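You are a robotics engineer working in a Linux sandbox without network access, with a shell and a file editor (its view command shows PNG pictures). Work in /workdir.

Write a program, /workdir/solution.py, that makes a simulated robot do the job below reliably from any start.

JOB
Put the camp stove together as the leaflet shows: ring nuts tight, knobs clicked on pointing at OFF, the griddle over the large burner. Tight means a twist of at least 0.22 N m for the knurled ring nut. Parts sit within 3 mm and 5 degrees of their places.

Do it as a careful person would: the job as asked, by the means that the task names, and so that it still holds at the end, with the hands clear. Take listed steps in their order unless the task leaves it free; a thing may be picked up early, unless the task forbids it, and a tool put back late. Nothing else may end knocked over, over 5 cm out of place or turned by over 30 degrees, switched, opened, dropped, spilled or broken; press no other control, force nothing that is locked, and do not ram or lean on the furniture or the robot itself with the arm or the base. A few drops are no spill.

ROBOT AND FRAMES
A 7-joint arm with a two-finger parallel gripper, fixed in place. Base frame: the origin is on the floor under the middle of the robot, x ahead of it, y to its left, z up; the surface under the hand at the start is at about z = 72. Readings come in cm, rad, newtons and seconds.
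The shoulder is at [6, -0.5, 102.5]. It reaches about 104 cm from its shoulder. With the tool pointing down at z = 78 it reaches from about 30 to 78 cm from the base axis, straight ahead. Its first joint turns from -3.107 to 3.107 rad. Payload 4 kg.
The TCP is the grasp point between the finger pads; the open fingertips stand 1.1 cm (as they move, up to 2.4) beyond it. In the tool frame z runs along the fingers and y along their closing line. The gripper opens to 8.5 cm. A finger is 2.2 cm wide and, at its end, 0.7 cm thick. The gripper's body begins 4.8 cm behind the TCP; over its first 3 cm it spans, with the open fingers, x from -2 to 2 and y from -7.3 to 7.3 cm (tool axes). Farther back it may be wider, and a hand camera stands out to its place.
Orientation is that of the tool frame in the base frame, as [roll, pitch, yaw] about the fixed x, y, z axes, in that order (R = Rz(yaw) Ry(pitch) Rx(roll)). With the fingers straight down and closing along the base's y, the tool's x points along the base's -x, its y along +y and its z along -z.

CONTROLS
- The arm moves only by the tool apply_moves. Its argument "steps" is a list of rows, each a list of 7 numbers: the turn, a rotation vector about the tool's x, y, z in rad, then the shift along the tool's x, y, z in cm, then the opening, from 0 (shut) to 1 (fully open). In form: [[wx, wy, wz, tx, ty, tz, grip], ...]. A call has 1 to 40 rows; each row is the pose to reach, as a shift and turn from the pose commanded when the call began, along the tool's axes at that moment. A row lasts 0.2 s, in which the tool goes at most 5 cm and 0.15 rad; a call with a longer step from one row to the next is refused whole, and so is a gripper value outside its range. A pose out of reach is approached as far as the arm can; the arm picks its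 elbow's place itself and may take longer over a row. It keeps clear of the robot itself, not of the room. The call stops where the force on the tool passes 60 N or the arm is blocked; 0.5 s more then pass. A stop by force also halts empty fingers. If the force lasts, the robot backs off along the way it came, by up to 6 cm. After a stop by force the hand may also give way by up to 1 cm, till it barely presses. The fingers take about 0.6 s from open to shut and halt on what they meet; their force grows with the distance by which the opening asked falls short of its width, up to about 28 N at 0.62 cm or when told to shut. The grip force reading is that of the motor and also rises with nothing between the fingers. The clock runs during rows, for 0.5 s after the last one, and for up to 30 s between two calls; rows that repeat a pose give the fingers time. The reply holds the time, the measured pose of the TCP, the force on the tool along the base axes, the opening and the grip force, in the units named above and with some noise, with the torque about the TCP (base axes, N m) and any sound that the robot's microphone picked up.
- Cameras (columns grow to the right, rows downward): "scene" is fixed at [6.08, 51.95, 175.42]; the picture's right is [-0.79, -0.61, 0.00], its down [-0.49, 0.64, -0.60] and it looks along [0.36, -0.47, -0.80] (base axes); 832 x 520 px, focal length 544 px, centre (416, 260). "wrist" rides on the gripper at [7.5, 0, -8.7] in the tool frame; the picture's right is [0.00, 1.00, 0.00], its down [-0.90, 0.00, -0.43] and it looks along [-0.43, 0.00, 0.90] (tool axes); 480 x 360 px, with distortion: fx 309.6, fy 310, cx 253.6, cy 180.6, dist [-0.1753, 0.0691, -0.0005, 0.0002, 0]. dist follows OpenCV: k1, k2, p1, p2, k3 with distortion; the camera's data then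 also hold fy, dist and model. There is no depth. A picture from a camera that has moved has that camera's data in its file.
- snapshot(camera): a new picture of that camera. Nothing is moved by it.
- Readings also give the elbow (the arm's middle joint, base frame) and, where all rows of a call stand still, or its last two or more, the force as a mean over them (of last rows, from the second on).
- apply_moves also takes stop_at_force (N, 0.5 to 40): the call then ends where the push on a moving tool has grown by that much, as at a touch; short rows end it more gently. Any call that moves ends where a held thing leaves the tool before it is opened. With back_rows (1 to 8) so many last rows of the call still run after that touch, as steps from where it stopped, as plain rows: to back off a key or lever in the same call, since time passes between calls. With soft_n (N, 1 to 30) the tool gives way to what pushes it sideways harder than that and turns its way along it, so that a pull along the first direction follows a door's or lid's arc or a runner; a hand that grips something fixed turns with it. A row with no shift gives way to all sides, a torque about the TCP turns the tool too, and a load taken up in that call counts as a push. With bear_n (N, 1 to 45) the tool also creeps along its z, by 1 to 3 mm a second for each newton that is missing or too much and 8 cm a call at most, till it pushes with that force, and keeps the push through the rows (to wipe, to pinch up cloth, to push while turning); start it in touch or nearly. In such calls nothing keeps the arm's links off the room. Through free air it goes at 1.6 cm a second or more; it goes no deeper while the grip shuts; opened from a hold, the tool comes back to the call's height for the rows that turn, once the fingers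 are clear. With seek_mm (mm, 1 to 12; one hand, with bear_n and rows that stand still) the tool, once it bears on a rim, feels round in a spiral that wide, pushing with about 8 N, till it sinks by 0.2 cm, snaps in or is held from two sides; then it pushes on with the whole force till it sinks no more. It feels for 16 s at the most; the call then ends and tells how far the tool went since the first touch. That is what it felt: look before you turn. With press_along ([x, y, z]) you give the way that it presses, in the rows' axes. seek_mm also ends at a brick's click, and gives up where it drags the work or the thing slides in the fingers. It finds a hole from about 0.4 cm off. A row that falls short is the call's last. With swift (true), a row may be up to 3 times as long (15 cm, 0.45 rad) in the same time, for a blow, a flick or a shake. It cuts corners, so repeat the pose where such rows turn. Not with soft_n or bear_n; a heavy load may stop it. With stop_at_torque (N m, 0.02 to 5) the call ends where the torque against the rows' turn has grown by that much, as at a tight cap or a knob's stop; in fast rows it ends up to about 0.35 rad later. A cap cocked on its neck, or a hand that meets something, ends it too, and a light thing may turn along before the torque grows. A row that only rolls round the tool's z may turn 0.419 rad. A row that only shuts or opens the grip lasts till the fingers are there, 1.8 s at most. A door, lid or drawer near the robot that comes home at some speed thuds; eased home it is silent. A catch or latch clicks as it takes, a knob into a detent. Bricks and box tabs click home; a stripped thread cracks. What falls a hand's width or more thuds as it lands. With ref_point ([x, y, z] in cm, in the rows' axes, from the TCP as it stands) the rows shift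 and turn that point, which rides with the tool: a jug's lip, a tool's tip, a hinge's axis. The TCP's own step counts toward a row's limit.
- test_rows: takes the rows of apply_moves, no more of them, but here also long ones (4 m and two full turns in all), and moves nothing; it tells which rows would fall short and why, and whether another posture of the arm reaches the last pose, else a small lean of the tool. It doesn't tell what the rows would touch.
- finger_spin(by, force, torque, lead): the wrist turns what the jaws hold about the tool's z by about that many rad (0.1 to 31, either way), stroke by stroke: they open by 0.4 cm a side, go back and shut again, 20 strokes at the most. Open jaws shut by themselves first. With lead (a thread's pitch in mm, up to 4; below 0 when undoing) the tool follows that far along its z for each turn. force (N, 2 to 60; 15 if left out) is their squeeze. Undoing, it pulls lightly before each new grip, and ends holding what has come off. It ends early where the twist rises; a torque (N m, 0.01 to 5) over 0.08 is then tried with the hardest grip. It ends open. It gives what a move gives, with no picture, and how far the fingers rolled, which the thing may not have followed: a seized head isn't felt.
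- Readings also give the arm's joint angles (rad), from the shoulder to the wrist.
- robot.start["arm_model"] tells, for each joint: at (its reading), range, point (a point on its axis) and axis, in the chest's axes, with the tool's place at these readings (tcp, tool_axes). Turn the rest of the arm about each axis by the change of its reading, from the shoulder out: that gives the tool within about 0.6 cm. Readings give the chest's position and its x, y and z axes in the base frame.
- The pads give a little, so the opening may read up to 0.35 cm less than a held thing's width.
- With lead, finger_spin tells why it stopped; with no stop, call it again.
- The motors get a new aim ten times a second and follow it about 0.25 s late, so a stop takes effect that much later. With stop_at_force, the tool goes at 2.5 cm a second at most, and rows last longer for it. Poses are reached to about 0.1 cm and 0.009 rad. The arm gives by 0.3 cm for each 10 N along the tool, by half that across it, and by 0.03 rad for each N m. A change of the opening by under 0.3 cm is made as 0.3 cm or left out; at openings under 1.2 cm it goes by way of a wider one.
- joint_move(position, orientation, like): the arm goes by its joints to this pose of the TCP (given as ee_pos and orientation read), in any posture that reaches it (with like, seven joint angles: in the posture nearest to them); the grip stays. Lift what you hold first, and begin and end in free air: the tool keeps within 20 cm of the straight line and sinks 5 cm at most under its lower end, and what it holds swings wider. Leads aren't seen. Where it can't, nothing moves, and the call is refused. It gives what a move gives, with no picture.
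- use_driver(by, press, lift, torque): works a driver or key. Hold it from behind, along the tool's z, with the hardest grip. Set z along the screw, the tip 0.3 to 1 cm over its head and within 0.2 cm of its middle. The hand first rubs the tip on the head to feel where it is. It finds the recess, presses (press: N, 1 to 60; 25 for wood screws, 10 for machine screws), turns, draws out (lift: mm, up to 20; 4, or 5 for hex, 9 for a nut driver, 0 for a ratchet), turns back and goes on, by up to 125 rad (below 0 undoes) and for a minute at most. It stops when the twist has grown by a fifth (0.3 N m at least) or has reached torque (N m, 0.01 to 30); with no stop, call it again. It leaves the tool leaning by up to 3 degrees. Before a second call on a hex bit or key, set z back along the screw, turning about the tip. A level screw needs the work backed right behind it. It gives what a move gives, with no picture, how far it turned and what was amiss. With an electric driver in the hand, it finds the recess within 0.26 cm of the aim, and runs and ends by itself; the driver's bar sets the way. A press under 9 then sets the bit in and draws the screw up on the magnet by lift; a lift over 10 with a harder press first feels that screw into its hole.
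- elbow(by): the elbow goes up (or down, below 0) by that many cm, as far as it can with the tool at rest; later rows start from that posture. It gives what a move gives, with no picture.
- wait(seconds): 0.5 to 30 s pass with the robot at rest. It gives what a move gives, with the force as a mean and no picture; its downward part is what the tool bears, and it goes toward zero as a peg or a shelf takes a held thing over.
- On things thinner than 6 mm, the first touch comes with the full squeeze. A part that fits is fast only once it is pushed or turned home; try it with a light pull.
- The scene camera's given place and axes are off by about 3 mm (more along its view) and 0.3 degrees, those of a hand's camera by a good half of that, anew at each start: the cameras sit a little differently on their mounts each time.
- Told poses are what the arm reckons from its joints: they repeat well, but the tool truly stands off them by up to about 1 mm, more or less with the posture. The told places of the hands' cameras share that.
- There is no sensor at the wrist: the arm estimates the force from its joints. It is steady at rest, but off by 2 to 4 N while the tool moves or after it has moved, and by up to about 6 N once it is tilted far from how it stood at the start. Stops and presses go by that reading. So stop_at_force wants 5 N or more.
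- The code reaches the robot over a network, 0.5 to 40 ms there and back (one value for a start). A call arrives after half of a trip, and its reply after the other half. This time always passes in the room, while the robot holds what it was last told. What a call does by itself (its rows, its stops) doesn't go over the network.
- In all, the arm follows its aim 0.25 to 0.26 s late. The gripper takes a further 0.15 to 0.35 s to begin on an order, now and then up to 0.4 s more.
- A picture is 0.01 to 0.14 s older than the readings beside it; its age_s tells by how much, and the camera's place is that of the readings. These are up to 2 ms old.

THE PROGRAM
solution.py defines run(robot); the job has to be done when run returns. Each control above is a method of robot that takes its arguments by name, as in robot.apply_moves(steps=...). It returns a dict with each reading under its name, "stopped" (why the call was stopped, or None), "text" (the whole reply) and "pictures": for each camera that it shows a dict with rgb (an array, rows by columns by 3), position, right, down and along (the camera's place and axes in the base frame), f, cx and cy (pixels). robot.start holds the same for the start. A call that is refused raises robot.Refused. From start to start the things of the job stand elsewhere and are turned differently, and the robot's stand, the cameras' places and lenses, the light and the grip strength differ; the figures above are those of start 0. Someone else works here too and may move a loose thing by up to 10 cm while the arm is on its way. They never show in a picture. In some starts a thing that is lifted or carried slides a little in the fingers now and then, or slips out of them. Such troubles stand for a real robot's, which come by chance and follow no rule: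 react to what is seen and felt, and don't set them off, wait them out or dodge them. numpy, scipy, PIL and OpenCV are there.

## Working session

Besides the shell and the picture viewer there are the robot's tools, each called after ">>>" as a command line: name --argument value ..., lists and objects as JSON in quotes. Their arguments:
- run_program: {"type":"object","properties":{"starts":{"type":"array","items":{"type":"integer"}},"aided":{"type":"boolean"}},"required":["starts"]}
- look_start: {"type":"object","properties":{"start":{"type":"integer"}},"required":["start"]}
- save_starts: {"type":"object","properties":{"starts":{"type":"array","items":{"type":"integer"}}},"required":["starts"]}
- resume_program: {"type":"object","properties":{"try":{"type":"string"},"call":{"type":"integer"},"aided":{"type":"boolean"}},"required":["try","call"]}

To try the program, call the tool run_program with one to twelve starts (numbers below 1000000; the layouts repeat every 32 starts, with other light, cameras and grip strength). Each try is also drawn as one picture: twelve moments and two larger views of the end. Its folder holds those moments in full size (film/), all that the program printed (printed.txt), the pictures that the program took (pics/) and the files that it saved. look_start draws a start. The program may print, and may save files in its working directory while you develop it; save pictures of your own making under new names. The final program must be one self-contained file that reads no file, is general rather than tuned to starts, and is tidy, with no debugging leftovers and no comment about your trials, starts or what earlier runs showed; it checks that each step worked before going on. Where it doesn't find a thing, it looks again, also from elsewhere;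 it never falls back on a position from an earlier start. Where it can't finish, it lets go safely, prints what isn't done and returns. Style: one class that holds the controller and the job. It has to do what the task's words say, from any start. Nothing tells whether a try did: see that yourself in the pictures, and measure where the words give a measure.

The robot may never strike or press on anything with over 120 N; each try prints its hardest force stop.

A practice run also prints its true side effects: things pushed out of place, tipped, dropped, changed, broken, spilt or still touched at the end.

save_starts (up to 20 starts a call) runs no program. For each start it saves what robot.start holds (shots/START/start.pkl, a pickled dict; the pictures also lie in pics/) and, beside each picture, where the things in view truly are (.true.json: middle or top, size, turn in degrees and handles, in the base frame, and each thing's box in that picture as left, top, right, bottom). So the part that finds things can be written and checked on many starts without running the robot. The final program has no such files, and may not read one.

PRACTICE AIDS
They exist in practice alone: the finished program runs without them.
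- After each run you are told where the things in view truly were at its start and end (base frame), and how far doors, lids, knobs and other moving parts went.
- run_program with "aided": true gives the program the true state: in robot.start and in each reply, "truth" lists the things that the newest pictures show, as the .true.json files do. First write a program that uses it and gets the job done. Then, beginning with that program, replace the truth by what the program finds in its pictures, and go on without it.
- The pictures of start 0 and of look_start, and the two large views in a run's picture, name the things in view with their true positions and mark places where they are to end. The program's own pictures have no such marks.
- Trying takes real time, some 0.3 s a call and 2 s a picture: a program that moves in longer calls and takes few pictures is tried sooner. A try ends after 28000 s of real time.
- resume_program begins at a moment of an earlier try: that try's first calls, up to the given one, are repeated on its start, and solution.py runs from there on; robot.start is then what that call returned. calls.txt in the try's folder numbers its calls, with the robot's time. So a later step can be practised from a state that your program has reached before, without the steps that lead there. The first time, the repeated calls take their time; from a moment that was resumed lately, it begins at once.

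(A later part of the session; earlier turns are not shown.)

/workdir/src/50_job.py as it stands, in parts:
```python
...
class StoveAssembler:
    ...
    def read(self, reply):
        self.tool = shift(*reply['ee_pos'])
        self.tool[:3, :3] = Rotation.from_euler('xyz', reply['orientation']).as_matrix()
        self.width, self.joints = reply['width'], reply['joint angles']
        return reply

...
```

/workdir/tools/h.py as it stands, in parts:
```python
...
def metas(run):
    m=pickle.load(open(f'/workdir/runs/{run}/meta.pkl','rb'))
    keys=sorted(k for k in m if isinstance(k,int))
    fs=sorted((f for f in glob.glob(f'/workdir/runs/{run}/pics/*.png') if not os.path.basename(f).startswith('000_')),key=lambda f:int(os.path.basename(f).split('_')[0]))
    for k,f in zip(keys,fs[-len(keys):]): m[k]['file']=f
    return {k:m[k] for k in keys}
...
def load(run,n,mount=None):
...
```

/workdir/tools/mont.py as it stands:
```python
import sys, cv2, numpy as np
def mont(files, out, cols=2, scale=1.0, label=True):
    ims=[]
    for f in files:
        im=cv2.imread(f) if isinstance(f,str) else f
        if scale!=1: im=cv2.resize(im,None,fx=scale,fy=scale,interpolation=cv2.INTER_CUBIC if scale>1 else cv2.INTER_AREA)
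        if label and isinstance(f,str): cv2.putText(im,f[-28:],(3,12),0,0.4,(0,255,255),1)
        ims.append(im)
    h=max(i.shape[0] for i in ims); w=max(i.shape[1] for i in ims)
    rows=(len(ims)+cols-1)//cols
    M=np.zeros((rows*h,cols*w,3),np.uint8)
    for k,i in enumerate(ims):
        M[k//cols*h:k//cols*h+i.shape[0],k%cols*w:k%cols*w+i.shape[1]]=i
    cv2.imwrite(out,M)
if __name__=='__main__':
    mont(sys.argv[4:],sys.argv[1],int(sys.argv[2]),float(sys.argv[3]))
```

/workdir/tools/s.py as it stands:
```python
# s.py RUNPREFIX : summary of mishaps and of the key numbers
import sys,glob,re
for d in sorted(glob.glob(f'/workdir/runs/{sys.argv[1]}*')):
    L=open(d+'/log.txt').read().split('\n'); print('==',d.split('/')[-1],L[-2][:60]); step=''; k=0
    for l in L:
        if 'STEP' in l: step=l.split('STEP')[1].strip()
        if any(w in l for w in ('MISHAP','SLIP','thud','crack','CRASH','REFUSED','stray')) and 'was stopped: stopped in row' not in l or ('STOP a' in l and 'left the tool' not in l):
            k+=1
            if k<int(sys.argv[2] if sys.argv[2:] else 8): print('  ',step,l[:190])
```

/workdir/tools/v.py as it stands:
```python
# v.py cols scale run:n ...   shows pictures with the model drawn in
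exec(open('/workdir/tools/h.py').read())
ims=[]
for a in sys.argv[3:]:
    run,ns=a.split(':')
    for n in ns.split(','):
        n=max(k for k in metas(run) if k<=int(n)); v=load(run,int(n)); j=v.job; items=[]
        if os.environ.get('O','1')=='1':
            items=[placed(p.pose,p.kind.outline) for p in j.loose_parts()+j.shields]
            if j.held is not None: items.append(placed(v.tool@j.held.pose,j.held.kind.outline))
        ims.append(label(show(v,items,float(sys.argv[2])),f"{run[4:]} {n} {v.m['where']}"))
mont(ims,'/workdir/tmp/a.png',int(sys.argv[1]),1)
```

>>> run_program --starts '[137,138,139,140,141,142,143,144,145,146]'

```text
start 137: the program ran to its end; ended at 1066 s after 429 calls; force stops 0; side effects: none; picture: runs/023_start137/film.png
truly, at the start (base frame, cm): camp stove body middle [35.3, 42.2, 75.9], turned -45.0 degrees; drip bowl middle [73.7, 27.2, 72.7], turned 150.0 degrees; large burner cup middle [46.7, 24.5, 73.2], turned 67.0 degrees; large flame ring middle [46.4, 6.0, 72.7], turned -13.0 degrees; large burner top middle [10.8, 41.8, 72.6], turned -80.0 degrees; pan support middle [48.6, 71.3, 75.3], turned 48.0 degrees; drip bowl middle [74.7, 4.0, 72.7], turned -78.0 degrees; small burner cup middle [24.6, 28.5, 73.2], turned -101.0 degrees; small flame ring middle [65.2, 35.6, 72.7], turned -9.0 degrees; small burner top middle [55.5, 16.7, 72.6], turned 52.0 degrees; pan support middle [29.9, 76.2, 75.3], turned 42.0 degrees; short wind shield middle [42.7, 56.7, 78.0], turned -45.0 degrees; short wind shield middle [53.1, 46.2, 78.0], turned -45.0 degrees; long wind shield middle [50.9, 54.4, 78.0], turned -45.0 degrees; pitta griddle middle [14.8, 61.5, 73.8], turned -25.0 degrees; knurled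 ring nut middle [38.4, 17.8, 72.5], turned 109.0 degrees
truly, at the end (base frame, cm): camp stove body middle [35.4, 42.2, 75.9], turned -45.0 degrees; drip bowl middle [41.1, 37.9, 77.7], turned 165.0 degrees; pan support middle [41.2, 37.9, 80.3], turned -45.0 degrees; drip bowl middle [31.0, 48.1, 77.7], turned -19.0 degrees; small burner cup middle [41.2, 37.9, 79.8], turned -100.0 degrees; small burner top middle [41.4, 37.9, 82.0], turned 82.0 degrees; pan support middle [30.9, 48.0, 80.3], turned 45.0 degrees; short wind shield middle [26.4, 53.1, 82.0], turned 45.0 degrees; short wind shield middle [46.3, 33.4, 82.0], turned 45.0 degrees; long wind shield middle [41.2, 48.0, 82.0], turned -45.0 degrees; pitta griddle middle [31.0, 48.0, 84.7], turned -45.0 degrees; knurled ring nut middle [41.2, 37.9, 77.8], turned 136.0 degrees; control knob middle [26.8, 39.2, 78.4], turned -45.0 degrees; control knob middle [32.4, 33.6, 78.4], turned -45.0 degrees; slotted shield stand middle [49.8, 53.3, 73.4], turned -45.0 degrees
48 s0 MISHAP in pick : the fingers did not close on the drip bowl
fitted 18, 1 notes

start 138: the program ran to its end; ended at 1034 s after 421 calls; force stops 0; side effects: none; picture: runs/023_start138/film.png
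truly, at the start (base frame, cm): camp stove body middle [28.2, 31.2, 75.9], turned 137.0 degrees; drip bowl middle [60.9, 31.1, 72.7], turned -24.0 degrees; large burner cup middle [44.9, 18.2, 73.2], turned 5.0 degrees; large flame ring middle [48.7, 1.4, 72.7], turned 114.0 degrees; large burner top middle [5.0, 44.9, 72.6], turned -25.0 degrees; pan support middle [28.3, 61.3, 75.3], turned -44.0 degrees; drip bowl middle [77.1, 22.3, 72.7], turned -42.0 degrees; small burner cup middle [77.9, 8.3, 73.2], turned -16.0 degrees; small flame ring middle [58.7, 19.0, 72.7], turned -99.0 degrees; small burner top middle [67.1, 14.5, 72.6], turned -86.0 degrees; pan support middle [15.8, 71.3, 75.3], turned -28.0 degrees; short wind shield middle [41.7, 53.5, 78.0], turned -33.0 degrees; short wind shield middle [54.1, 45.4, 78.0], turned -33.0 degrees; long wind shield middle [50.2, 53.0, 78.0], turned -33.0 degrees; pitta griddle middle [13.5, 53.5, 73.8], turned -48.0 degrees; knurled ring nut middle [41.0, 9.1, 72.5], turned 113.0 degrees
truly, at the end (base frame, cm): camp stove body middle [28.2, 31.2, 75.9], turned 137.0 degrees; drip bowl middle [22.3, 35.4, 77.7], turned 7.0 degrees; pan support middle [22.3, 35.4, 80.3], turned -42.0 degrees; small burner cup middle [22.1, 35.4, 79.8], turned 48.0 degrees; small flame ring middle [22.1, 35.5, 81.2], turned -52.0 degrees; small burner top middle [22.1, 35.5, 82.0], turned -39.0 degrees; pan support middle [32.8, 25.6, 80.3], turned -43.0 degrees; short wind shield middle [37.5, 20.7, 82.0], turned 47.0 degrees; short wind shield middle [16.8, 39.8, 82.0], turned 47.0 degrees; long wind shield middle [22.5, 25.2, 82.0], turned -43.0 degrees; pitta griddle middle [32.7, 25.7, 84.7], turned -43.0 degrees; knurled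 ring nut middle [22.2, 35.4, 77.8], turned 161.0 degrees; control knob middle [30.8, 40.0, 78.4], turned 137.0 degrees; control knob middle [36.7, 34.6, 78.4], turned 137.0 degrees
fitted 18, 0 notes

start 139: the program ran to its end; ended at 1018 s after 410 calls; force stops 0; side effects: none; picture: runs/023_start139/film.png
truly, at the start (base frame, cm): camp stove body middle [35.1, 42.1, 75.9], turned -45.0 degrees; drip bowl middle [59.1, 60.2, 72.7], turned 165.0 degrees; large burner cup middle [63.1, 40.9, 73.2], turned 130.0 degrees; large flame ring middle [52.6, 6.7, 72.7], turned 145.0 degrees; large burner top middle [3.4, 65.7, 72.6], turned 21.0 degrees; pan support middle [22.7, 64.8, 75.3], turned -41.0 degrees; drip bowl middle [75.3, 13.0, 72.7], turned -78.0 degrees; small burner cup middle [35.5, 21.7, 73.2], turned 138.0 degrees; small flame ring middle [55.1, 35.1, 72.7], turned 29.0 degrees; small burner top middle [45.6, 21.2, 72.6], turned 154.0 degrees; pan support middle [29.9, 82.2, 75.3], turned 43.0 degrees; short wind shield middle [40.1, 57.6, 78.0], turned -45.0 degrees; short wind shield middle [50.5, 47.1, 78.0], turned -45.0 degrees; long wind shield middle [48.3, 55.4, 78.0], turned -45.0 degrees; pitta griddle middle [11.5, 55.5, 73.8], turned -136.0 degrees; knurled ring nut middle [48.0, 14.0, 72.5], turned 92.0 degrees
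truly, at the end (base frame, cm): camp stove body middle [35.1, 42.2, 75.9], turned -45.0 degrees; drip bowl middle [40.8, 37.8, 77.7], turned 149.0 degrees; pan support middle [40.8, 37.8, 80.3], turned -45.0 degrees; drip bowl middle [30.6, 48.0, 77.7], turned -32.0 degrees; small burner cup middle [40.9, 37.8, 79.8], turned 154.0 degrees; small flame ring middle [41.0, 37.9, 81.2], turned 64.0 degrees; small burner top middle [41.1, 37.9, 82.0], turned 170.0 degrees; pan support middle [30.6, 48.0, 80.3], turned -45.0 degrees; short wind shield middle [26.2, 53.1, 82.0], turned 45.0 degrees; short wind shield middle [46.0, 33.3, 82.0], turned 45.0 degrees; long wind shield middle [40.9, 47.9, 82.0], turned -45.0 degrees; pitta griddle middle [30.6, 47.9, 84.7], turned -45.0 degrees; knurled ring nut middle [30.7, 48.0, 77.8], turned 126.0 degrees; control knob middle [26.5, 39.2, 78.4], turned -46.0 degrees; knurled ring nut middle [40.9, 37.8, 77.8], turned -11.0 degrees; control knob middle [32.1, 33.5, 78.4], turned -45.0 degrees
fitted 18, 0 notes

start 140: the program ran to its end; ended at 1053 s after 434 calls; force stops 0; side effects: none; picture: runs/023_start140/film.png
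truly, at the start (base frame, cm): camp stove body middle [48.3, 15.9, 75.9], turned -90.0 degrees; drip bowl middle [69.0, -6.0, 72.7], turned -62.0 degrees; large burner cup middle [34.1, -27.4, 73.2], turned -14.0 degrees; large flame ring middle [44.2, -18.9, 72.7], turned 64.0 degrees; large burner top middle [42.7, 62.3, 72.6], turned 100.0 degrees; pan support middle [61.4, 39.9, 75.3], turned -72.0 degrees; drip bowl middle [60.5, -28.5, 72.7], turned -152.0 degrees; small burner cup middle [32.8, -2.5, 73.2], turned -116.0 degrees; small flame ring middle [57.9, -15.3, 72.7], turned -5.0 degrees; small burner top middle [46.5, -6.0, 72.6], turned 92.0 degrees; pan support middle [65.8, 57.5, 75.3], turned 117.0 degrees; short wind shield middle [66.7, 25.0, 78.0], turned -101.0 degrees; short wind shield middle [64.0, 10.4, 78.0], turned -101.0 degrees; long wind shield middle [69.5, 16.9, 78.0], turned -101.0 degrees; pitta griddle middle [39.3, 41.2, 73.8], turned 172.0 degrees; knurled ring nut middle [37.0, -10.6, 72.5], turned -32.0 degrees
truly, at the end (base frame, cm): camp stove body middle [48.3, 15.9, 75.9], turned -90.0 degrees; drip bowl middle [49.3, 8.7, 77.7], turned -121.0 degrees; pan support middle [49.3, 23.2, 80.3], turned -90.0 degrees; drip bowl middle [49.3, 23.2, 77.7], turned -106.0 degrees; small burner cup middle [49.3, 8.8, 79.8], turned -99.0 degrees; small flame ring middle [49.3, 8.9, 81.2], turned 34.0 degrees; small burner top middle [49.3, 8.9, 82.0], turned 124.0 degrees; pan support middle [49.2, 8.7, 80.3], turned 1.0 degrees; short wind shield middle [49.6, 30.0, 82.0], turned -180.0 degrees; short wind shield middle [49.8, 2.0, 82.0], turned 0.0 degrees; long wind shield middle [56.5, 15.9, 82.0], turned -90.0 degrees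; pitta griddle middle [49.2, 23.1, 84.7], turned -89.0 degrees; control knob middle [40.1, 19.9, 78.4], turned -90.0 degrees; control knob middle [40.1, 11.9, 78.4], turned -89.0 degrees; slotted shield stand middle [67.5, 17.3, 73.4], turned -101.0 degrees
189 s7 MISHAP in pick/confirm : the small flame ring is not where it was
fitted 18, 1 notes

start 141: the program ran to its end; ended at 1022 s after 411 calls; force stops 0; side effects: none; picture: runs/023_start141/film.png
truly, at the start (base frame, cm): camp stove body middle [44.6, 0.0, 75.9], turned -90.0 degrees; drip bowl middle [64.1, -19.4, 72.7], turned -101.0 degrees; large burner cup middle [28.5, -36.5, 73.2], turned 10.0 degrees; large flame ring middle [37.5, -37.1, 72.7], turned -32.0 degrees; large burner top middle [28.5, 18.9, 72.6], turned 179.0 degrees; pan support middle [53.8, 25.3, 75.3], turned -84.0 degrees; drip bowl middle [62.2, -37.5, 72.7], turned 44.0 degrees; small burner cup middle [29.2, -0.1, 73.2], turned -153.0 degrees; small flame ring middle [49.5, -35.0, 72.7], turned -54.0 degrees; small burner top middle [29.8, -19.8, 72.6], turned 113.0 degrees; pan support middle [71.9, 29.5, 75.3], turned -24.0 degrees; short wind shield middle [61.7, 9.2, 78.0], turned -82.0 degrees; short wind shield middle [63.7, -5.5, 78.0], turned -82.0 degrees; long wind shield middle [66.9, 2.4, 78.0], turned -82.0 degrees; pitta griddle middle [40.2, 22.6, 73.8], turned 88.0 degrees; knurled ring nut middle [40.5, -24.0, 72.5], turned -100.0 degrees
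truly, at the end (base frame, cm): camp stove body middle [44.6, 0.0, 75.9], turned -90.0 degrees; drip bowl middle [45.6, -7.1, 77.7], turned -175.0 degrees; pan support middle [45.6, -7.1, 80.3], turned -90.0 degrees; drip bowl middle [45.6, 7.2, 77.7], turned 87.0 degrees; small burner cup middle [45.6, -7.2, 79.8], turned -159.0 degrees; small flame ring middle [45.7, -7.2, 81.2], turned -24.0 degrees; small burner top middle [45.7, -7.3, 82.0], turned 143.0 degrees; pan support middle [45.6, 7.2, 80.3], turned 0.0 degrees; short wind shield middle [46.0, 14.0, 82.0], turned 0.0 degrees; short wind shield middle [46.0, -14.0, 82.0], turned 0.0 degrees; long wind shield middle [52.8, 0.0, 82.0], turned -90.0 degrees; pitta griddle middle [45.5, 7.3, 84.7], turned 90.0 degrees; knurled ring nut middle [45.6, -7.2, 77.8], turned -97.0 degrees; control knob middle [36.4, 4.0, 78.4], turned -90.0 degrees; control knob middle [36.4, -4.0, 78.4], turned -90.0 degrees; slotted shield stand middle [65.2, 2.2, 73.4], turned -82.0 degrees
fitted 18, 0 notes

start 142: the program ran to its end; ended at 1037 s after 422 calls; force stops 0; side effects: none; picture: runs/023_start142/film.png
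truly, at the start (base frame, cm): camp stove body middle [40.1, 11.9, 75.9], turned -97.0 degrees; drip bowl middle [58.5, -12.7, 72.7], turned -95.0 degrees; large burner cup middle [34.1, -12.3, 73.2], turned 122.0 degrees; large flame ring middle [38.7, -33.5, 72.7], turned 74.0 degrees; large burner top middle [63.5, 56.7, 72.6], turned 13.0 degrees; pan support middle [77.9, 40.4, 75.3], turned 61.0 degrees; drip bowl middle [58.5, -25.0, 72.7], turned -90.0 degrees; small burner cup middle [31.4, -32.7, 73.2], turned -89.0 degrees; small flame ring middle [36.4, -26.2, 72.7], turned 93.0 degrees; small burner top middle [59.7, -33.2, 72.6], turned 7.0 degrees; pan support middle [41.9, 52.5, 75.3], turned -88.0 degrees; short wind shield middle [59.6, 25.7, 78.0], turned -88.0 degrees; short wind shield middle [60.2, 10.9, 78.0], turned -88.0 degrees; long wind shield middle [64.1, 18.5, 78.0], turned -88.0 degrees; pitta griddle middle [50.3, 37.9, 73.8], turned -179.0 degrees; knurled ring nut middle [41.6, -11.2, 72.5], turned 43.0 degrees
truly, at the end (base frame, cm): camp stove body middle [40.1, 11.9, 75.9], turned -97.0 degrees; drip bowl middle [40.3, 4.7, 77.7], turned 53.0 degrees; pan support middle [42.1, 19.0, 80.3], turned -7.0 degrees; drip bowl middle [42.1, 18.9, 77.7], turned -38.0 degrees; small burner cup middle [40.2, 4.7, 79.8], turned -37.0 degrees; small burner top middle [40.3, 4.6, 82.0], turned 60.0 degrees; pan support middle [40.2, 4.7, 80.3], turned -97.0 degrees; short wind shield middle [43.3, 25.4, 82.0], turned -7.0 degrees; short wind shield middle [39.9, -2.1, 82.0], turned -7.0 degrees; long wind shield middle [48.3, 10.9, 82.0], turned -97.0 degrees; pitta griddle middle [42.0, 18.9, 84.7], turned -97.0 degrees; control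 knob middle [31.5, 9.0, 78.4], turned -97.0 degrees; control knob middle [32.5, 16.9, 78.4], turned -97.0 degrees; slotted shield stand middle [61.9, 18.4, 73.4], turned -88.0 degrees
47 s0 MISHAP in pick/confirm : the drip bowl is not where it was
fitted 18, 1 notes

start 143: the program ran to its end; ended at 1054 s after 407 calls; force stops 0; side effects: none; picture: runs/023_start143/film.png
truly, at the start (base frame, cm): camp stove body middle [45.3, 10.0, 75.9], turned 82.0 degrees; drip bowl middle [67.7, -14.8, 72.7], turned -102.0 degrees; large burner cup middle [57.0, -42.0, 73.2], turned -14.0 degrees; large flame ring middle [45.0, -22.7, 72.7], turned -88.0 degrees; large burner top middle [37.2, 45.1, 72.6], turned -155.0 degrees; pan support middle [67.1, 34.9, 75.3], turned -97.0 degrees; drip bowl middle [66.8, -27.8, 72.7], turned -22.0 degrees; small burner cup middle [38.5, -29.7, 73.2], turned 81.0 degrees; small flame ring middle [67.1, -5.2, 72.7], turned 5.0 degrees; small burner top middle [56.1, -25.2, 72.6], turned -134.0 degrees; pan support middle [73.1, 52.1, 75.3], turned 14.0 degrees; short wind shield middle [62.9, 19.9, 78.0], turned -89.0 degrees; short wind shield middle [63.1, 5.1, 78.0], turned -89.0 degrees; long wind shield middle [67.2, 12.6, 78.0], turned -89.0 degrees; pitta griddle middle [46.2, 33.7, 73.8], turned -91.0 degrees; knurled ring nut middle [46.5, -12.5, 72.5], turned 143.0 degrees
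truly, at the end (base frame, cm): camp stove body middle [45.3, 10.0, 75.9], turned 82.0 degrees; drip bowl middle [43.2, 3.1, 77.7], turned -111.0 degrees; pan support middle [43.3, 3.1, 80.3], turned -99.0 degrees; drip bowl middle [45.4, 17.2, 77.7], turned 29.0 degrees; small burner cup middle [45.4, 17.3, 79.8], turned 148.0 degrees; small flame ring middle [45.5, 17.3, 81.2], turned 75.0 degrees; small burner top middle [45.5, 17.3, 82.0], turned -79.0 degrees; pan support middle [45.5, 17.2, 80.3], turned -98.0 degrees; short wind shield middle [41.9, -3.7, 82.0], turned -8.0 degrees; short wind shield middle [46.1, 24.2, 82.0], turned -8.0 degrees; long wind shield middle [37.2, 11.3, 82.0], turned 82.0 degrees; pitta griddle middle [43.2, 3.1, 84.7], turned -99.0 degrees; knurled ring nut middle [45.4, 17.3, 77.8], turned -159.0 degrees; control knob middle [52.8, 4.8, 78.4], turned 82.0 degrees; control knob middle [54.0, 12.7, 78.4], turned 82.0 degrees
fitted 18, 0 notes

start 144: the program ran to its end; ended at 1106 s after 455 calls; force stops 0; side effects: none; picture: runs/023_start144/film.png
truly, at the start (base frame, cm): camp stove body middle [34.7, 28.0, 75.9], turned 135.0 degrees; drip bowl middle [66.2, 23.6, 72.7], turned -51.0 degrees; large burner cup middle [63.3, -6.4, 73.2], turned 123.0 degrees; large flame ring middle [49.9, 2.6, 72.7], turned 93.0 degrees; large burner top middle [5.3, 44.0, 72.6], turned 106.0 degrees; pan support middle [35.5, 64.7, 75.3], turned 165.0 degrees; drip bowl middle [78.1, 14.7, 72.7], turned -130.0 degrees; small burner cup middle [58.9, 50.3, 73.2], turned -151.0 degrees; small flame ring middle [67.4, 10.2, 72.7], turned 93.0 degrees; small burner top middle [84.1, 7.7, 72.6], turned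 -44.0 degrees; pan support middle [19.1, 74.4, 75.3], turned -138.0 degrees; short wind shield middle [41.8, 46.8, 78.0], turned -54.0 degrees; short wind shield middle [50.4, 34.7, 78.0], turned -54.0 degrees; long wind shield middle [49.6, 43.2, 78.0], turned -54.0 degrees; pitta griddle middle [18.0, 48.4, 73.8], turned -36.0 degrees; knurled ring nut middle [45.1, 8.2, 72.5], turned 131.0 degrees
truly, at the end (base frame, cm): camp stove body middle [34.7, 28.0, 75.9], turned 135.0 degrees; drip bowl middle [29.0, 32.4, 77.7], turned -22.0 degrees; pan support middle [29.0, 32.4, 80.3], turned 135.0 degrees; drip bowl middle [39.0, 22.3, 77.7], turned -145.0 degrees; small burner cup middle [28.9, 32.5, 79.8], turned -135.0 degrees; small flame ring middle [29.0, 32.6, 81.2], turned -168.0 degrees; small burner top middle [29.0, 32.6, 82.0], turned 3.0 degrees; pan support middle [39.1, 22.3, 80.3], turned 134.0 degrees; short wind shield middle [43.5, 17.1, 82.0], turned 45.0 degrees; short wind shield middle [23.8, 36.9, 82.0], turned 45.0 degrees; long wind shield middle [28.7, 22.2, 82.0], turned -45.0 degrees; pitta griddle middle [39.1, 22.3, 84.7], turned -45.0 degrees; knurled ring nut middle [28.9, 32.4, 77.8], turned 163.0 degrees; control knob middle [43.3, 31.0, 78.4], turned 135.0 degrees; knurled ring nut middle [39.0, 22.2, 77.8], turned -93.0 degrees; control knob middle [37.7, 36.7, 78.4], turned 134.0 degrees
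195 s7 MISHAP in put_on : a move was stopped: stopped in row 13: the held thing left the tool; the commanded pose is 
349 s14 MISHAP in pick : a move was stopped: stopped in row 6: the held thing left the tool; the commanded pose is now
fitted 18, 2 notes

start 145: the program ran to its end; ended at 1395 s after 669 calls; force stops 0; side effects: none; picture: runs/023_start145/film.png
truly, at the start (base frame, cm): camp stove body middle [31.5, 38.6, 75.9], turned -45.0 degrees; drip bowl middle [58.8, 33.9, 72.7], turned -11.0 degrees; large burner cup middle [46.4, 11.1, 73.2], turned 45.0 degrees; large flame ring middle [49.5, 1.8, 72.7], turned 132.0 degrees; large burner top middle [31.7, 69.9, 72.6], turned -145.0 degrees; pan support middle [22.2, 63.9, 75.3], turned -51.0 degrees; drip bowl middle [72.2, 16.7, 72.7], turned -63.0 degrees; small burner cup middle [57.8, -5.9, 73.2], turned 73.0 degrees; small flame ring middle [55.0, 20.3, 72.7], turned -51.0 degrees; small burner top middle [65.4, 7.9, 72.6], turned 58.0 degrees; pan support middle [10.1, 77.4, 75.3], turned -154.0 degrees; short wind shield middle [38.5, 56.3, 78.0], turned -43.0 degrees; short wind shield middle [49.3, 46.2, 78.0], turned -43.0 degrees; long wind shield middle [46.8, 54.4, 78.0], turned -43.0 degrees; pitta griddle middle [8.5, 56.6, 73.8], turned -113.0 degrees; knurled ring nut middle [30.2, 20.4, 72.5], turned -34.0 degrees
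truly, at the end (base frame, cm): camp stove body middle [31.5, 38.6, 75.9], turned -45.0 degrees; drip bowl middle [37.4, 34.3, 77.7], turned -55.0 degrees; large burner cup middle [27.1, 44.4, 79.8], turned 91.0 degrees; large burner top middle [27.0, 44.5, 82.0], turned -150.0 degrees; pan support middle [27.1, 44.4, 80.3], turned -44.0 degrees; drip bowl middle [27.1, 44.5, 77.7], turned -34.0 degrees; small burner cup middle [37.3, 34.3, 79.8], turned 127.0 degrees; small burner top middle [37.2, 34.4, 82.0], turned 103.0 degrees; pan support middle [37.4, 34.2, 80.3], turned 135.0 degrees; short wind shield middle [38.5, 56.3, 78.0], turned -43.0 degrees; short wind shield middle [49.3, 46.2, 78.0], turned -43.0 degrees; long wind shield middle [46.8, 54.4, 78.0], turned -43.0 degrees; pitta griddle middle [8.5, 56.6, 73.8], turned -113.0 degrees; knurled ring nut middle [37.3, 34.3, 77.8], turned -38.0 degrees; control knob middle [22.9, 35.7, 78.4], turned -45.0 degrees; control knob middle [43.6, 22.7, 73.5], turned 17.0 degrees
Stopped, because the knob does not go home. Not fitted: knob, griddle, short wind shield, short wind shield, long wind shield
285 s12 MISHAP in put_on : a move was stopped: stopped in row 19: the held thing left the tool; the commanded pose is 
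304 s12 MISHAP in put_on : a move was stopped: stopped in row 27: the held thing left the tool; the commanded pose is 
367 s13 MISHAP in pick : the fingers did not close on the knob
380 s13 MISHAP in pick : the fingers did not close on the knob
437 s13 MISHAP in put_on/lower : the knob does not go home
fitted 13, 10 notes

start 146: the program ran to its end; ended at 1044 s after 411 calls; force stops 0; side effects: none; picture: runs/023_start146/film.png
truly, at the start (base frame, cm): camp stove body middle [38.6, 38.6, 75.9], turned -45.0 degrees; drip bowl middle [66.9, 32.6, 72.7], turned -38.0 degrees; large burner cup middle [54.3, 14.8, 73.2], turned 50.0 degrees; large flame ring middle [59.0, 1.4, 72.7], turned -111.0 degrees; large burner top middle [8.1, 68.1, 72.6], turned -126.0 degrees; pan support middle [39.8, 71.3, 75.3], turned 79.0 degrees; drip bowl middle [78.8, 19.1, 72.7], turned 159.0 degrees; small burner cup middle [26.5, 29.6, 73.2], turned -84.0 degrees; small flame ring middle [59.4, 20.3, 72.7], turned 172.0 degrees; small burner top middle [51.3, 4.5, 72.6], turned 36.0 degrees; pan support middle [18.9, 80.7, 75.3], turned -65.0 degrees; short wind shield middle [45.2, 53.8, 78.0], turned -47.0 degrees; short wind shield middle [55.2, 42.9, 78.0], turned -47.0 degrees; long wind shield middle [53.3, 51.2, 78.0], turned -47.0 degrees; pitta griddle middle [19.9, 55.5, 73.8], turned -29.0 degrees; knurled ring nut middle [44.8, 12.6, 72.5], turned -164.0 degrees
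truly, at the end (base frame, cm): camp stove body middle [38.6, 38.7, 75.9], turned -45.0 degrees; drip bowl middle [34.2, 44.5, 77.7], turned -68.0 degrees; pan support middle [44.4, 34.3, 80.3], turned 45.0 degrees; drip bowl middle [44.3, 34.3, 77.7], turned 173.0 degrees; small burner cup middle [44.4, 34.3, 79.8], turned -97.0 degrees; small burner top middle [44.4, 34.3, 82.0], turned 68.0 degrees; pan support middle [34.1, 44.5, 80.3], turned -46.0 degrees; short wind shield middle [29.7, 49.6, 82.0], turned 45.0 degrees; short wind shield middle [49.5, 29.7, 82.0], turned 45.0 degrees; long wind shield middle [44.4, 44.4, 82.0], turned -45.0 degrees; pitta griddle middle [34.2, 44.4, 84.7], turned -45.0 degrees; knurled ring nut middle [44.4, 34.3, 77.8], turned -147.0 degrees; control knob middle [35.6, 30.0, 78.4], turned -45.0 degrees; control knob middle [30.0, 35.7, 78.4], turned -45.0 degrees; slotted shield stand middle [51.8, 49.8, 73.4], turned -47.0 degrees
fitted 18, 0 notes
```

```bash
cd /workdir; python3 tools/s.py 023 | grep -v "^== .*fitted 18" | cut -c1-200; python3 - <<'E'
import json
t=json.load(open('/workdir/shots/0/pics/000_scene.true.json'))['things']
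print(t[2])
E
for s in 139 144 140; do awk '/STEP/{s=$0; sub(/.*STEP /,"",s)} /follow|seat m|press/{if (s ~ /^(5|7|9) /) print s, $0}' runs/023_start$s/log.txt | sed 's/\[ *[0-9]* *[0-9.]*\] *//; s/m0[^|]*| m/m/' | cut -c1-170; done
```

```text
   0 drip bowl [  48  106.3] MISHAP in pick : the fingers did not close on the drip bowl | ['m0.45 s0.86 [-0.03 -0.02  0.  ] [0. 0. 0.]', 'm0.41 s0.84 [0.03 0.01 0.  ] [0. 0. 0.]']
   7 small flame ring [ 189  659.4] MISHAP in pick/confirm : the small flame ring is not where it was | ['m0.05 s1.00 [-0.03 -0.04  0.  ] [0. 0. 0.]', 'm0.06 s0.93 [-0.01 -0.04  0.  ] [0. 0. 0.]']
   0 drip bowl [  47  107.2] MISHAP in pick/confirm : the drip bowl is not where it was | ['m0.11 s0.71 [-0.05 -0.05  0.  ] [0. 0. 0.]', 'm0.10 s0.75 [ 0.01 -0.09  0.  ] [0. 0. 0.]']
   7 small flame ring [ 195  664.5] SLIP small flame ring tool [52.51, 24.52, 82.82] since grip 4.5 moved [-14.97  14.43   7.88]
   14 griddle [ 349  903.5] SLIP griddle tool [15.17, 44.12, 78.71] since grip 1.7 moved [-0.05  0.01  3.01]
== 023_start145 [ 669 1394.6] END fitted 13 cpu 143
   12 knob [ 285  811.4] SLIP knob tool [49.6, 26.34, 89.09] since grip 6.4 moved [-11.72  12.54  14.  ]
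   12 knob [ 285  811.4] HEARD thud put_on
   12 knob [ 304  852.7] SLIP knob tool [17.84, 48.5, 88.1] since grip 7.8 moved [ 23.5  -22.62  13.02]
   12 knob [ 304  852.7] HEARD thud put_on
   13 knob [ 367  969.4] MISHAP in pick : the fingers did not close on the knob | ['m0.42 s1.00 [-0.1   0.07  0.  ] [0. 0. 0.]', 'm0.35 s1.00 [0.   0.01 0.  ] [ 0.   0.  -0.4]']
   13 knob [ 380  988.4] MISHAP in pick : the fingers did not close on the knob | ['m0.34 s1.00 [-0.03 -0.06  0.  ] [ 0.  0. -0.]', 'm0.34 s1.00 [0.09 0.03 0.  ] [ 0.  0. -0.]']
   13 knob [ 437 1051.8] MISHAP in put_on/lower : the knob does not go home | ['m0.32 s0.84 [-35.3   29.52  76.69] [ 2.7  4.7 45.2]', 'm0.23 s1.00 [-0.02  0.04 -0.  ] [-0.  -0.  -4.3]']
{'name': 'large burner cup', 'centre': [45.0, -54.6, 73.2], 'size': [5.2, 5.2, 2.5], 'yaw': -125.0, 'tilt': 0, 'foot_top_z': [72.0, 74.5], 'box': [532, 154, 552, 172]}
5 small burner cup follow r50 az47 roll0.23 lean[ 0. -1.] m0.83 s1.00 [0.01 0.01 0.  ] [0. 0. 0.]
5 small burner cup press 6.0 gap 0.07 xy [0.03 0.02] stopped [0.0, 0.1, 0.3]
5 small burner cup seat m0.80 s1.00 [0.02 0.06 0.03] [-0.6  0.4 -0. ] 
7 small flame ring follow r50 az48 roll-0.49 lean[ 0. -0.] m0.75 s1.00 [-0.04  0.09  0.  ] [0. 0. 0.]
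7 small flame ring press 6.0 gap -0.04 xy [-0.05 -0.02] stopped [-0.9, 1.4, 1.5]
7 small flame ring seat m0.84 s1.00 [ 0.06 -0.02  0.04] [0.1 1.3 0. ] 
9 small burner top follow r50 az48 roll-0.31 lean[-0.  0.] m0.89 s1.00 [0.04 0.2  0.  ] [0. 0. 0.]
9 small burner top press 6.0 gap -0.19 xy [-0.03 -0.02] no stop [-2.0, 0.6, 5.9]
9 small burner top seat m0.76 s1.00 [ 0.07  0.02 -0.02] [-0.1  0.2 -0. ] 
5 small burner cup follow r38 az56 roll-0.46 lean[ 0. -8.] m0.74 s1.00 [ 0.04 -0.02  0.  ] [0. 0. 0.]
5 small burner cup press 6.0 gap 0.01 xy [-0.03  0.02] stopped [-1.6, 0.1, 2.0]
5 small burner cup seat m0.81 s1.00 [-0.06  0.02 -0.01] [-0.2  0.1  0. ] 
7 small flame ring follow r38 az56 roll-0.45 lean[0. 0.] m0.74 s1.00 [0.14 0.02 0.  ] [0. 0. 0.]
7 small flame ring press 6.0 gap -0.20 xy [ 0.03 -0.01] stopped [-0.4, 0.4, 1.1]
7 small flame ring seat m0.88 s1.00 [ 0.11 -0.06 -0.01] [0.4 1.  0. ] 
9 small burner top follow r37 az55 roll-0.14 lean[ -0. -15.] m0.91 s0.83 [ 0.13 -0.09  0.  ] [0. 0. 0.]
9 small burner top press 6.0 gap -0.24 xy [0.03 0.03] no stop [-0.8, -0.1, 3.5]
9 small burner top seat m0.87 s1.00 [ 0.07 -0.04 -0.14] [ 0.1 -0.1 -0. ] 
5 small burner cup follow r42 az11 roll0.07 lean[-0.  0.] m0.86 s1.00 [-0.02  0.01  0.  ] [ 0.  0. -0.]
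5 small burner cup press 6.0 gap 0.14 xy [-0.   -0.05] stopped [-0.2, -2.0, 0.8]
5 small burner cup seat m0.83 s1.00 [-0.02  0.04  0.02] [-0.3  0.5  0. ] 
7 small flame ring follow r42 az12 roll-0.20 lean[-0. -0.] m0.77 s1.00 [-0.09  0.01  0.  ] [ 0.  0. -0.]
7 small flame ring press 6.0 gap 0.06 xy [-0.01 -0.05] stopped [-0.1, -0.4, 0.8]
7 small flame ring seat m0.83 s1.00 [-0.    0.04  0.03] [0.3 0.8 0. ] 
9 small burner top follow r42 az13 roll-0.48 lean[-0.  0.] m0.88 s1.00 [-0.11  0.03  0.  ] [ 0.  0. -0.]
9 small burner top press 6.0 gap 0.09 xy [-0.06 -0.04] stopped [-0.2, -1.1, 1.0]
9 small burner top seat m0.76 s1.00 [ 0.03 -0.01  0.01] [0.2 0.1 0. ] 
```

```bash
cd /workdir; sed -n '/STEP 12/,/STEP 14/p' runs/023_start145/log.txt | grep -v -E "last|press|hold" | cut -c1-170 | head -50; python3 - <<'E'
exec(open('/workdir/tools/h.py').read())
M=metas('023_start145'); print([(k,M[k]['where'][-12:]) for k in M if 284<k<372])
E
```

```text
[ 275  795.5] STEP 12 knob
[ 275  795.5]   plan r57 az14 roll-0.82 lean[-0. -0.] room 5.00 cpu 0.1
[ 277  798.2]   confirm m0.88 s1.00 [0.04 0.01 0.  ] [0.  0.  0.3] 
[ 277  798.2]   plan r57 az14 roll-0.81 lean[-0. -0.] room 5.00 cpu 0.2
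[ 279  800.3]   confirm m0.69 s1.00 [-0.04 -0.01  0.  ] [ 0.   0.  -0.3] 
[ 284  806.7]   picked w 2.92 [0.8, 0.85] vs plan [-0.02 -0.12 -0.  ] [0.1 0.1 0. ] free [-0.06  0.05 -0.18] [-0.3 -0.5  0.1]
[ 285  811.4] SLIP knob tool [49.6, 26.34, 89.09] since grip 6.4 moved [-11.72  12.54  14.  ]
[ 285  811.4] STOP apply_moves stopped in row 19: the held thing left the tool; the commanded pose is now the measured one w 2.12 F [-0.4, 0.1, -0.8]
[ 285  811.4] HEARD thud put_on
[ 285  811.4] MISHAP in put_on : a move was stopped: stopped in row 19: the held thing left the tool; the commanded pose is now the measured one | []
[ 294  832.4]   plan r72 az99 roll-0.92 lean[-0. -8.] room 5.00 cpu 0.0
[ 296  837.9]   confirm m0.86 s1.00 [ 0.1 -0.   0. ] [ 0.   0.  -1.8] 
[ 296  837.9]   plan r72 az99 roll-0.95 lean[-0. -8.] room 5.00 cpu 0.0
[ 298  840.1]   confirm m0.86 s1.00 [0.   0.02 0.  ] [ 0.   0.  -0.3] 
[ 303  846.5]   picked w 2.99 [0.84, 0.84] vs plan [ 0.08 -0.04 -0.05] [-0.  -0.1  0.8] free [0.   0.   0.02] [-0.1  0.2  0. ]
[ 304  852.7] SLIP knob tool [17.84, 48.5, 88.1] since grip 7.8 moved [ 23.5  -22.62  13.02]
[ 304  852.7] STOP apply_moves stopped in row 27: the held thing left the tool; the commanded pose is now the measured one w 1.89 F [-0.4, 1.0, -1.3]
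[ 304  852.7] HEARD thud put_on
[ 304  852.7] MISHAP in put_on : a move was stopped: stopped in row 27: the held thing left the tool; the commanded pose is now the measured one | []
[ 313  874.0]   plan r45 az15 roll-1.58 lean[-0. -0.] room 5.00 cpu 0.2
[ 315  878.4]   confirm m0.85 s1.00 [ 0.   -0.01  0.  ] [0.  0.  0.5] 
[ 315  878.4]   plan r45 az15 roll-1.58 lean[-0. -0.] room 5.00 cpu 0.2
[ 317  880.6]   confirm m0.67 s1.00 [ 0.03 -0.02  0.  ] [0.  0.  0.2] 
[ 322  886.3]   picked w 2.99 [0.8, 0.85] vs plan [ 0.05 -0.   -0.  ] [0.  0.  0.4] free [ 0.02 -0.02 -0.08] [ 0.7  0.7 -0. ]
[ 325  897.1]   follow r40 az63 roll2.04 lean[-0.  0.] m0.63 s0.57 [-0.03 -0.    0.  ] [0. 0. 0.] | m0.98 s1.00 [-0.03  0.06  0.  ] [0. 0. 0.]
[ 333  908.5] STEP 13 knob
[ 360  948.9]   plan r48 az83 roll0.92 lean[-0. -8.] room 1.71 cpu 0.4
[ 362  960.4]   confirm m0.40 s1.00 [-0.53  0.13  0.  ] [  0.    0.  -75.6] 
[ 362  960.4]   plan r48 az83 roll0.91 lean[-0.  0.] room 1.97 cpu 0.4
[ 364  963.3]   confirm m0.48 s1.00 [-0.21  0.18  0.  ] [ 0.   0.  64.8] 
[ 367  969.4] MISHAP in pick : the fingers did not close on the knob | ['m0.42 s1.00 [-0.1   0.07  0.  ] [0. 0. 0.]', 'm0.35 s1.00 [0.   0.01 0.  ] [ 0.   0.  -0.4]']
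[ 369  972.1]   plan r48 az83 roll0.99 lean[-0. -0.] room 1.93 cpu 0.4
[ 371  975.1]   confirm m0.50 s1.00 [-0.29  0.16  0.  ] [  0.    0.  162.9] 
[ 371  975.1]   plan r48 az82 roll0.44 lean[-0.  8.] room 1.98 cpu 0.4
[ 373  978.3]   confirm m0.47 s1.00 [-0.02 -0.06  0.  ] [ 0.   0.  25.5] 
[ 373  978.3]   plan r48 az83 roll0.88 lean[-0.  8.] room 1.99 cpu 0.4
[ 375  981.3]   confirm m0.53 s1.00 [ 0.16 -0.01  0.  ] [  0.    0.  102.3] 
[ 375  981.3]   plan r48 az82 roll0.84 lean[-0.  0.] room 2.71 cpu 0.4
[ 377  984.2]   confirm m0.34 s1.00 [ 0.   -0.01  0.  ] [ 0.  0. -0.] 
[ 380  988.4] MISHAP in pick : the fingers did not close on the knob | ['m0.34 s1.00 [-0.03 -0.06  0.  ] [ 0.  0. -0.]', 'm0.34 s1.00 [0.09 0.03 0.  ] [ 0.  0. -0.]']
[ 382  991.1]   plan r48 az82 roll1.37 lean[-0.  0.] room 1.52 cpu 0.4
[ 384  993.3]   confirm m0.49 s1.00 [ 0.19 -0.13  0.  ] [  -0.    -0.  -135.4] 
[ 384  993.3]   plan r49 az82 roll0.31 lean[-0.  8.] room 1.49 cpu 0.4
[ 386  997.3]   confirm m0.50 s1.00 [ 0.09 -0.03  0.  ] [ 0.   0.  31.4] 
[ 386  997.3]   plan r48 az82 roll-2.02 lean[-0. -8.] room 1.44 cpu 0.4
[ 388 1003.1]   confirm m0.34 s1.00 [-0.05  0.01  0.  ] [ 0.  0. -0.] 
[ 388 1003.1]   plan r48 az82 roll-2.03 lean[-0. -8.] room 1.42 cpu 0.4
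[ 390 1005.8]   confirm m0.34 s1.00 [-0.32 -0.02  0.  ] [ 0.  0. -0.] 
[ 395 1011.5]   picked w 3.08 [0.22, 0.15] vs plan [-0.  0.  0.] [ 0. -0. -0.] free [ 0.01  0.02 -0.03] [0.9 0.4 0. ]
[ 397 1016.6]   follow r36 az55 roll-0.97 lean[-0. -8.] m0.69 s0.42 [-0.07 -0.02 -0.  ] [0.  0.  0.1] | m0.98 s1.00 [-0.06 -0.02  0.  ] [0. 0. 0.]
[(288, 'tray/look_at'), (290, 'tray/look_at'), (292, 'tray/look_at'), (294, 'tray/look_at'), (296, 'pick'), (298, 'pick'), (302, 'pick'), (307, 'tray/look_at'), (309, 'tray/look_at'), (311, 'tray/look_at'), (313, 'tray/look_at'), (315, 'pick'), (317, 'pick'), (321, 'pick'), (325, 'put_on'), (327, 'put_on/lower'), (330, 't_on/snap_on'), (335, 'find/sweep'), (337, 'find/sweep'), (340, 'find/sweep'), (342, 'find/sweep'), (344, 'find/sweep'), (346, 'find/sweep'), (348, 'find/sweep'), (350, 'find/sweep'), (352, 'find/sweep'), (354, 'find/sweep'), (356, 'find/sweep'), (358, 'find/sweep'), (360, 'find/sweep'), (362, 'pick'), (364, 'pick'), (371, 'pick')]
```

```bash
cd /workdir; O=0 python3 tools/v.py 4 0.9 023_start145:288,290,292,294,307,309,311,313,362,364,373,388
```

```text
(no output)
```

View /workdir/tmp/a.png

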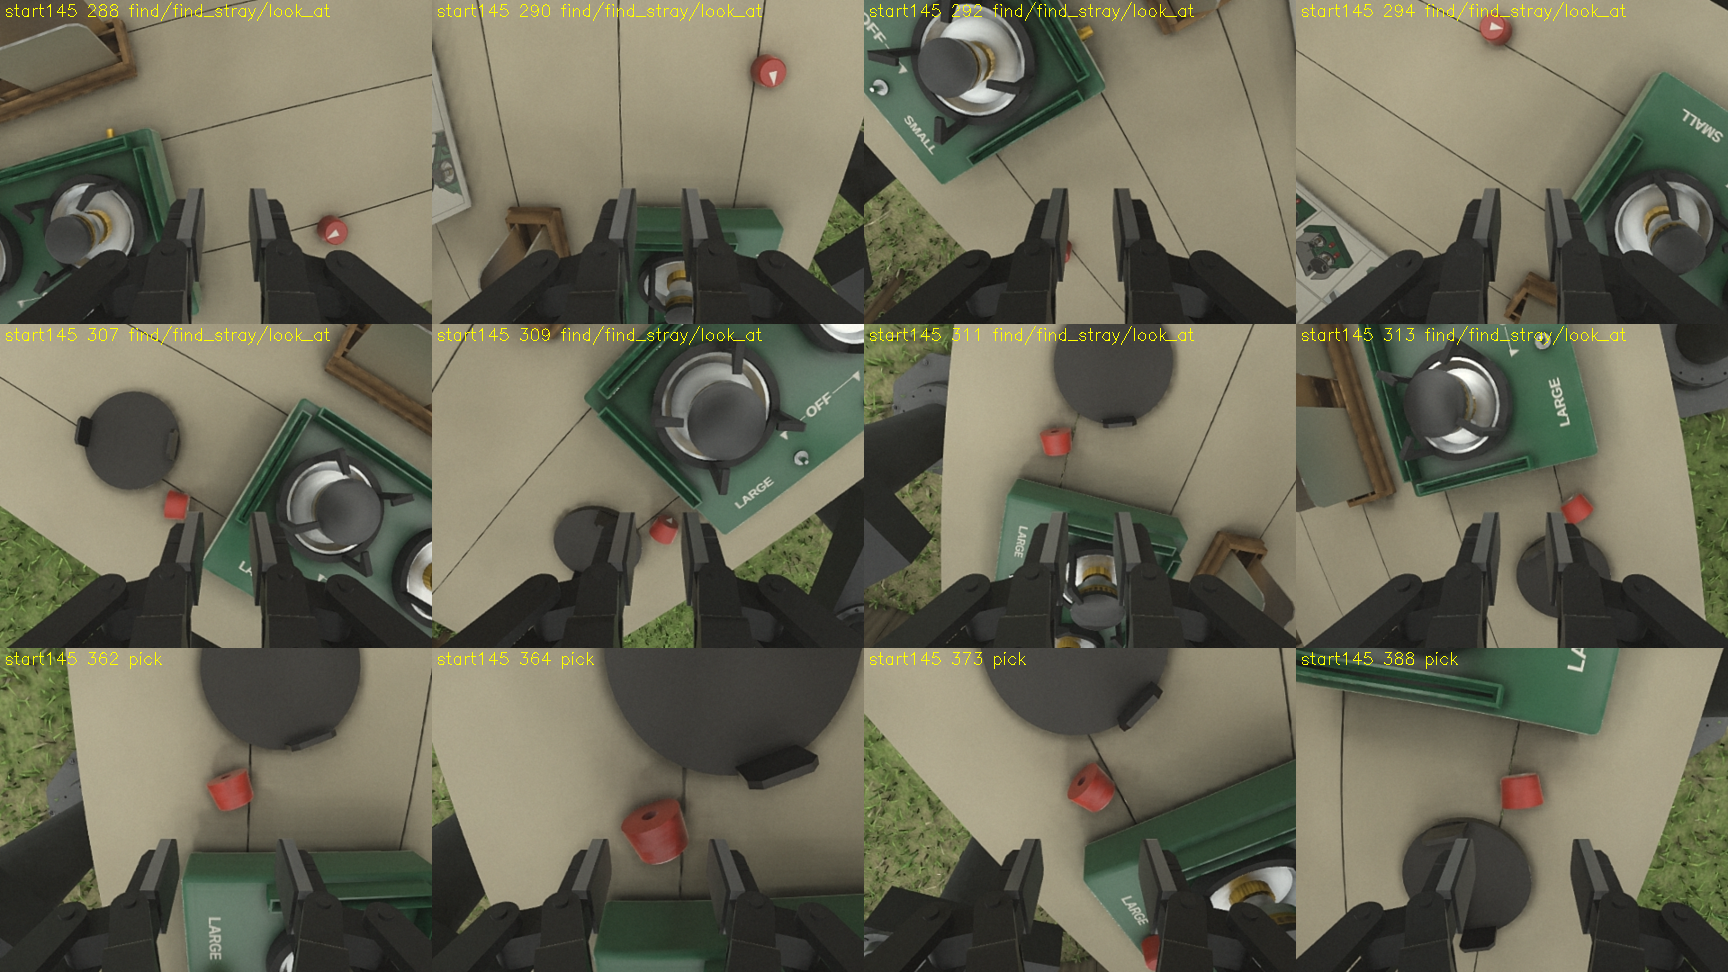

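```bash
cd /workdir; cat tools/x_flip.py; cat tools/mont.py; ls tools; ls runs/021*/pics | wc -l
```

```text
def _fp2(self, step):
    global grasps_for
    normal = grasps_for
    for kind, total in ((CUPS[0], 170), (CUPS[1], 90), (RINGS[0], 170), (RINGS[1], 90), (TOPS[0], 170), (TOPS[1], 90), (KNOB, 170), (KNOB, 90), (NUT, 170), (NUT, 90)):
        try:
            self.failed = []; self.lost = None
            part = self.find(kind)
            if total > 100:
                self.opening = 8.5
                self.look_at(carry(part.pose, UP * 0.7), 15.0, 1.1, PI / 2); _log('PROFILE', kind.name, part.pose[:2, 3])
            low = WALLS[kind.family][0]; w = 2.92 if kind is KNOB else 2 * kind.radius
            G = []
            for yaw, p in itertools.product(ALL_YAWS, np.radians(np.arange(30, 75, 5) if total > 100 else (35, 45))):
                g = tip_grasp((0, 0, low), low - LOWEST_TIP, w, 2 * kind.radius + 1.4, yaw, p); g.cost = -4 * p; g.p = p; G.append(g)
            grasps_for = lambda part: G
            self.pick(part); g = self.held.grasp
            self.move(lifted(self.aim, [8.0])[0], 2.0); self.look()
            solids = self.solids(); best = None
            spots = [shift(*around_arm(r, a, TABLE_Z)) for r in np.arange(48, 73, 4) for a in np.arange(-1.3, 1.31, 0.08)]
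            spots = [s for s in spots if inside(self.table, s[:3, 3]) > 10 and clearance(s, np.array([[0, 0, 1, 6.0]]), solids) > 3]
            for back in np.radians(np.arange(min(total - math.degrees(g.p), 75), 20, -5)):
                P = np.array([s @ tool_pose(y, -back) for s in spots for y in ALL_YAWS])
                mid = carry(self.held.pose, UP * kind.height / 2)
                sp = np.vstack([hand_spheres(g.opening), [[*mid, kind.radius]]])
                P[:, 2, 3] += TABLE_Z + 0.4 - lowest(P, sp)
                c = pose_costs(P, g.opening, solids, TABLE_Z) + [0.02 * apart(p, self.tool) for p in P] + 0.5 * np.maximum(4 - reach_margin(P), 0)
                if c.min() < 3.5: best = P[c.argmin()]; break
            _log('FLIP', kind.name, 'pitch', round(math.degrees(g.p)), 'back', round(math.degrees(back)), _pol(best))
            self.travel(lifted(best, [5.0])[0]); self.look(); self.move(best, 1.0)
            place = self.let_go()[:3, 3]; self.move(backed(self.aim, [7.0])[0], 2.0)
            self.opening = 8.5
            for slant, roll in ((0.0, 0.0), (0.5, -1.6), (0.5, 1.6), (0.4, PI)):
                self.look_at(np.r_[place[:2], TABLE_Z + 1], 26.0, slant, roll)
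            key = {'ring nut': 'nut'}.get(kind.name, kind.name)
            t = min((t for t in _G.truth if key in t['name']), key=lambda t: np.hypot(*(np.array(t['centre'][:2]) - place[:2])), default=None)
            _log('DATA', kind.name, place, t and (t['centre'], t['tilt'], t['yaw']))
            if t: self.fitted.append(SimpleNamespace(kind=CUPS[0], pose=shift(*t['centre'][:2], 72)))
        except (RuntimeError, TypeError) as e:
            _log('FAILED', kind.name, e); self.recover()
StoveAssembler.fit_part = _fp2
import sys, cv2, numpy as np
def mont(files, out, cols=2, scale=1.0, label=True):
    ims=[]
    for f in files:
        im=cv2.imread(f) if isinstance(f,str) else f
        if scale!=1: im=cv2.resize(im,None,fx=scale,fy=scale,interpolation=cv2.INTER_CUBIC if scale>1 else cv2.INTER_AREA)
        if label and isinstance(f,str): cv2.putText(im,f[-28:],(3,12),0,0.4,(0,255,255),1)
        ims.append(im)
    h=max(i.shape[0] for i in ims); w=max(i.shape[1] for i in ims)
    rows=(len(ims)+cols-1)//cols
    M=np.zeros((rows*h,cols*w,3),np.uint8)
    for k,i in enumerate(ims):
        M[k//cols*h:k//cols*h+i.shape[0],k%cols*w:k%cols*w+i.shape[1]]=i
    cv2.imwrite(out,M)
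if __name__=='__main__':
    mont(sys.argv[4:],sys.argv[1],int(sys.argv[2]),float(sys.argv[3]))
base.py
build.py
c1.py
cal1.py
dbg.py
ed.py
ex1.py
ex2.py
ex3.py
ex4.py
ex5.py
ex6.py
geo.py
h.py
handbox.py
k1.py
lay.py
meas1.py
meas2.py
meas3.py
mont.py
r1.py
r2.py
r3.py
s.py
t1.py
t10.py
t11.py
t12.py
t13.py
t14.py
t2.py
t3.py
t4.py
t5.py
t6.py
t7.py
t8.py
t9.py
v.py
x_flip.py
x_probe.py
x_sup.py
z.py
50
```

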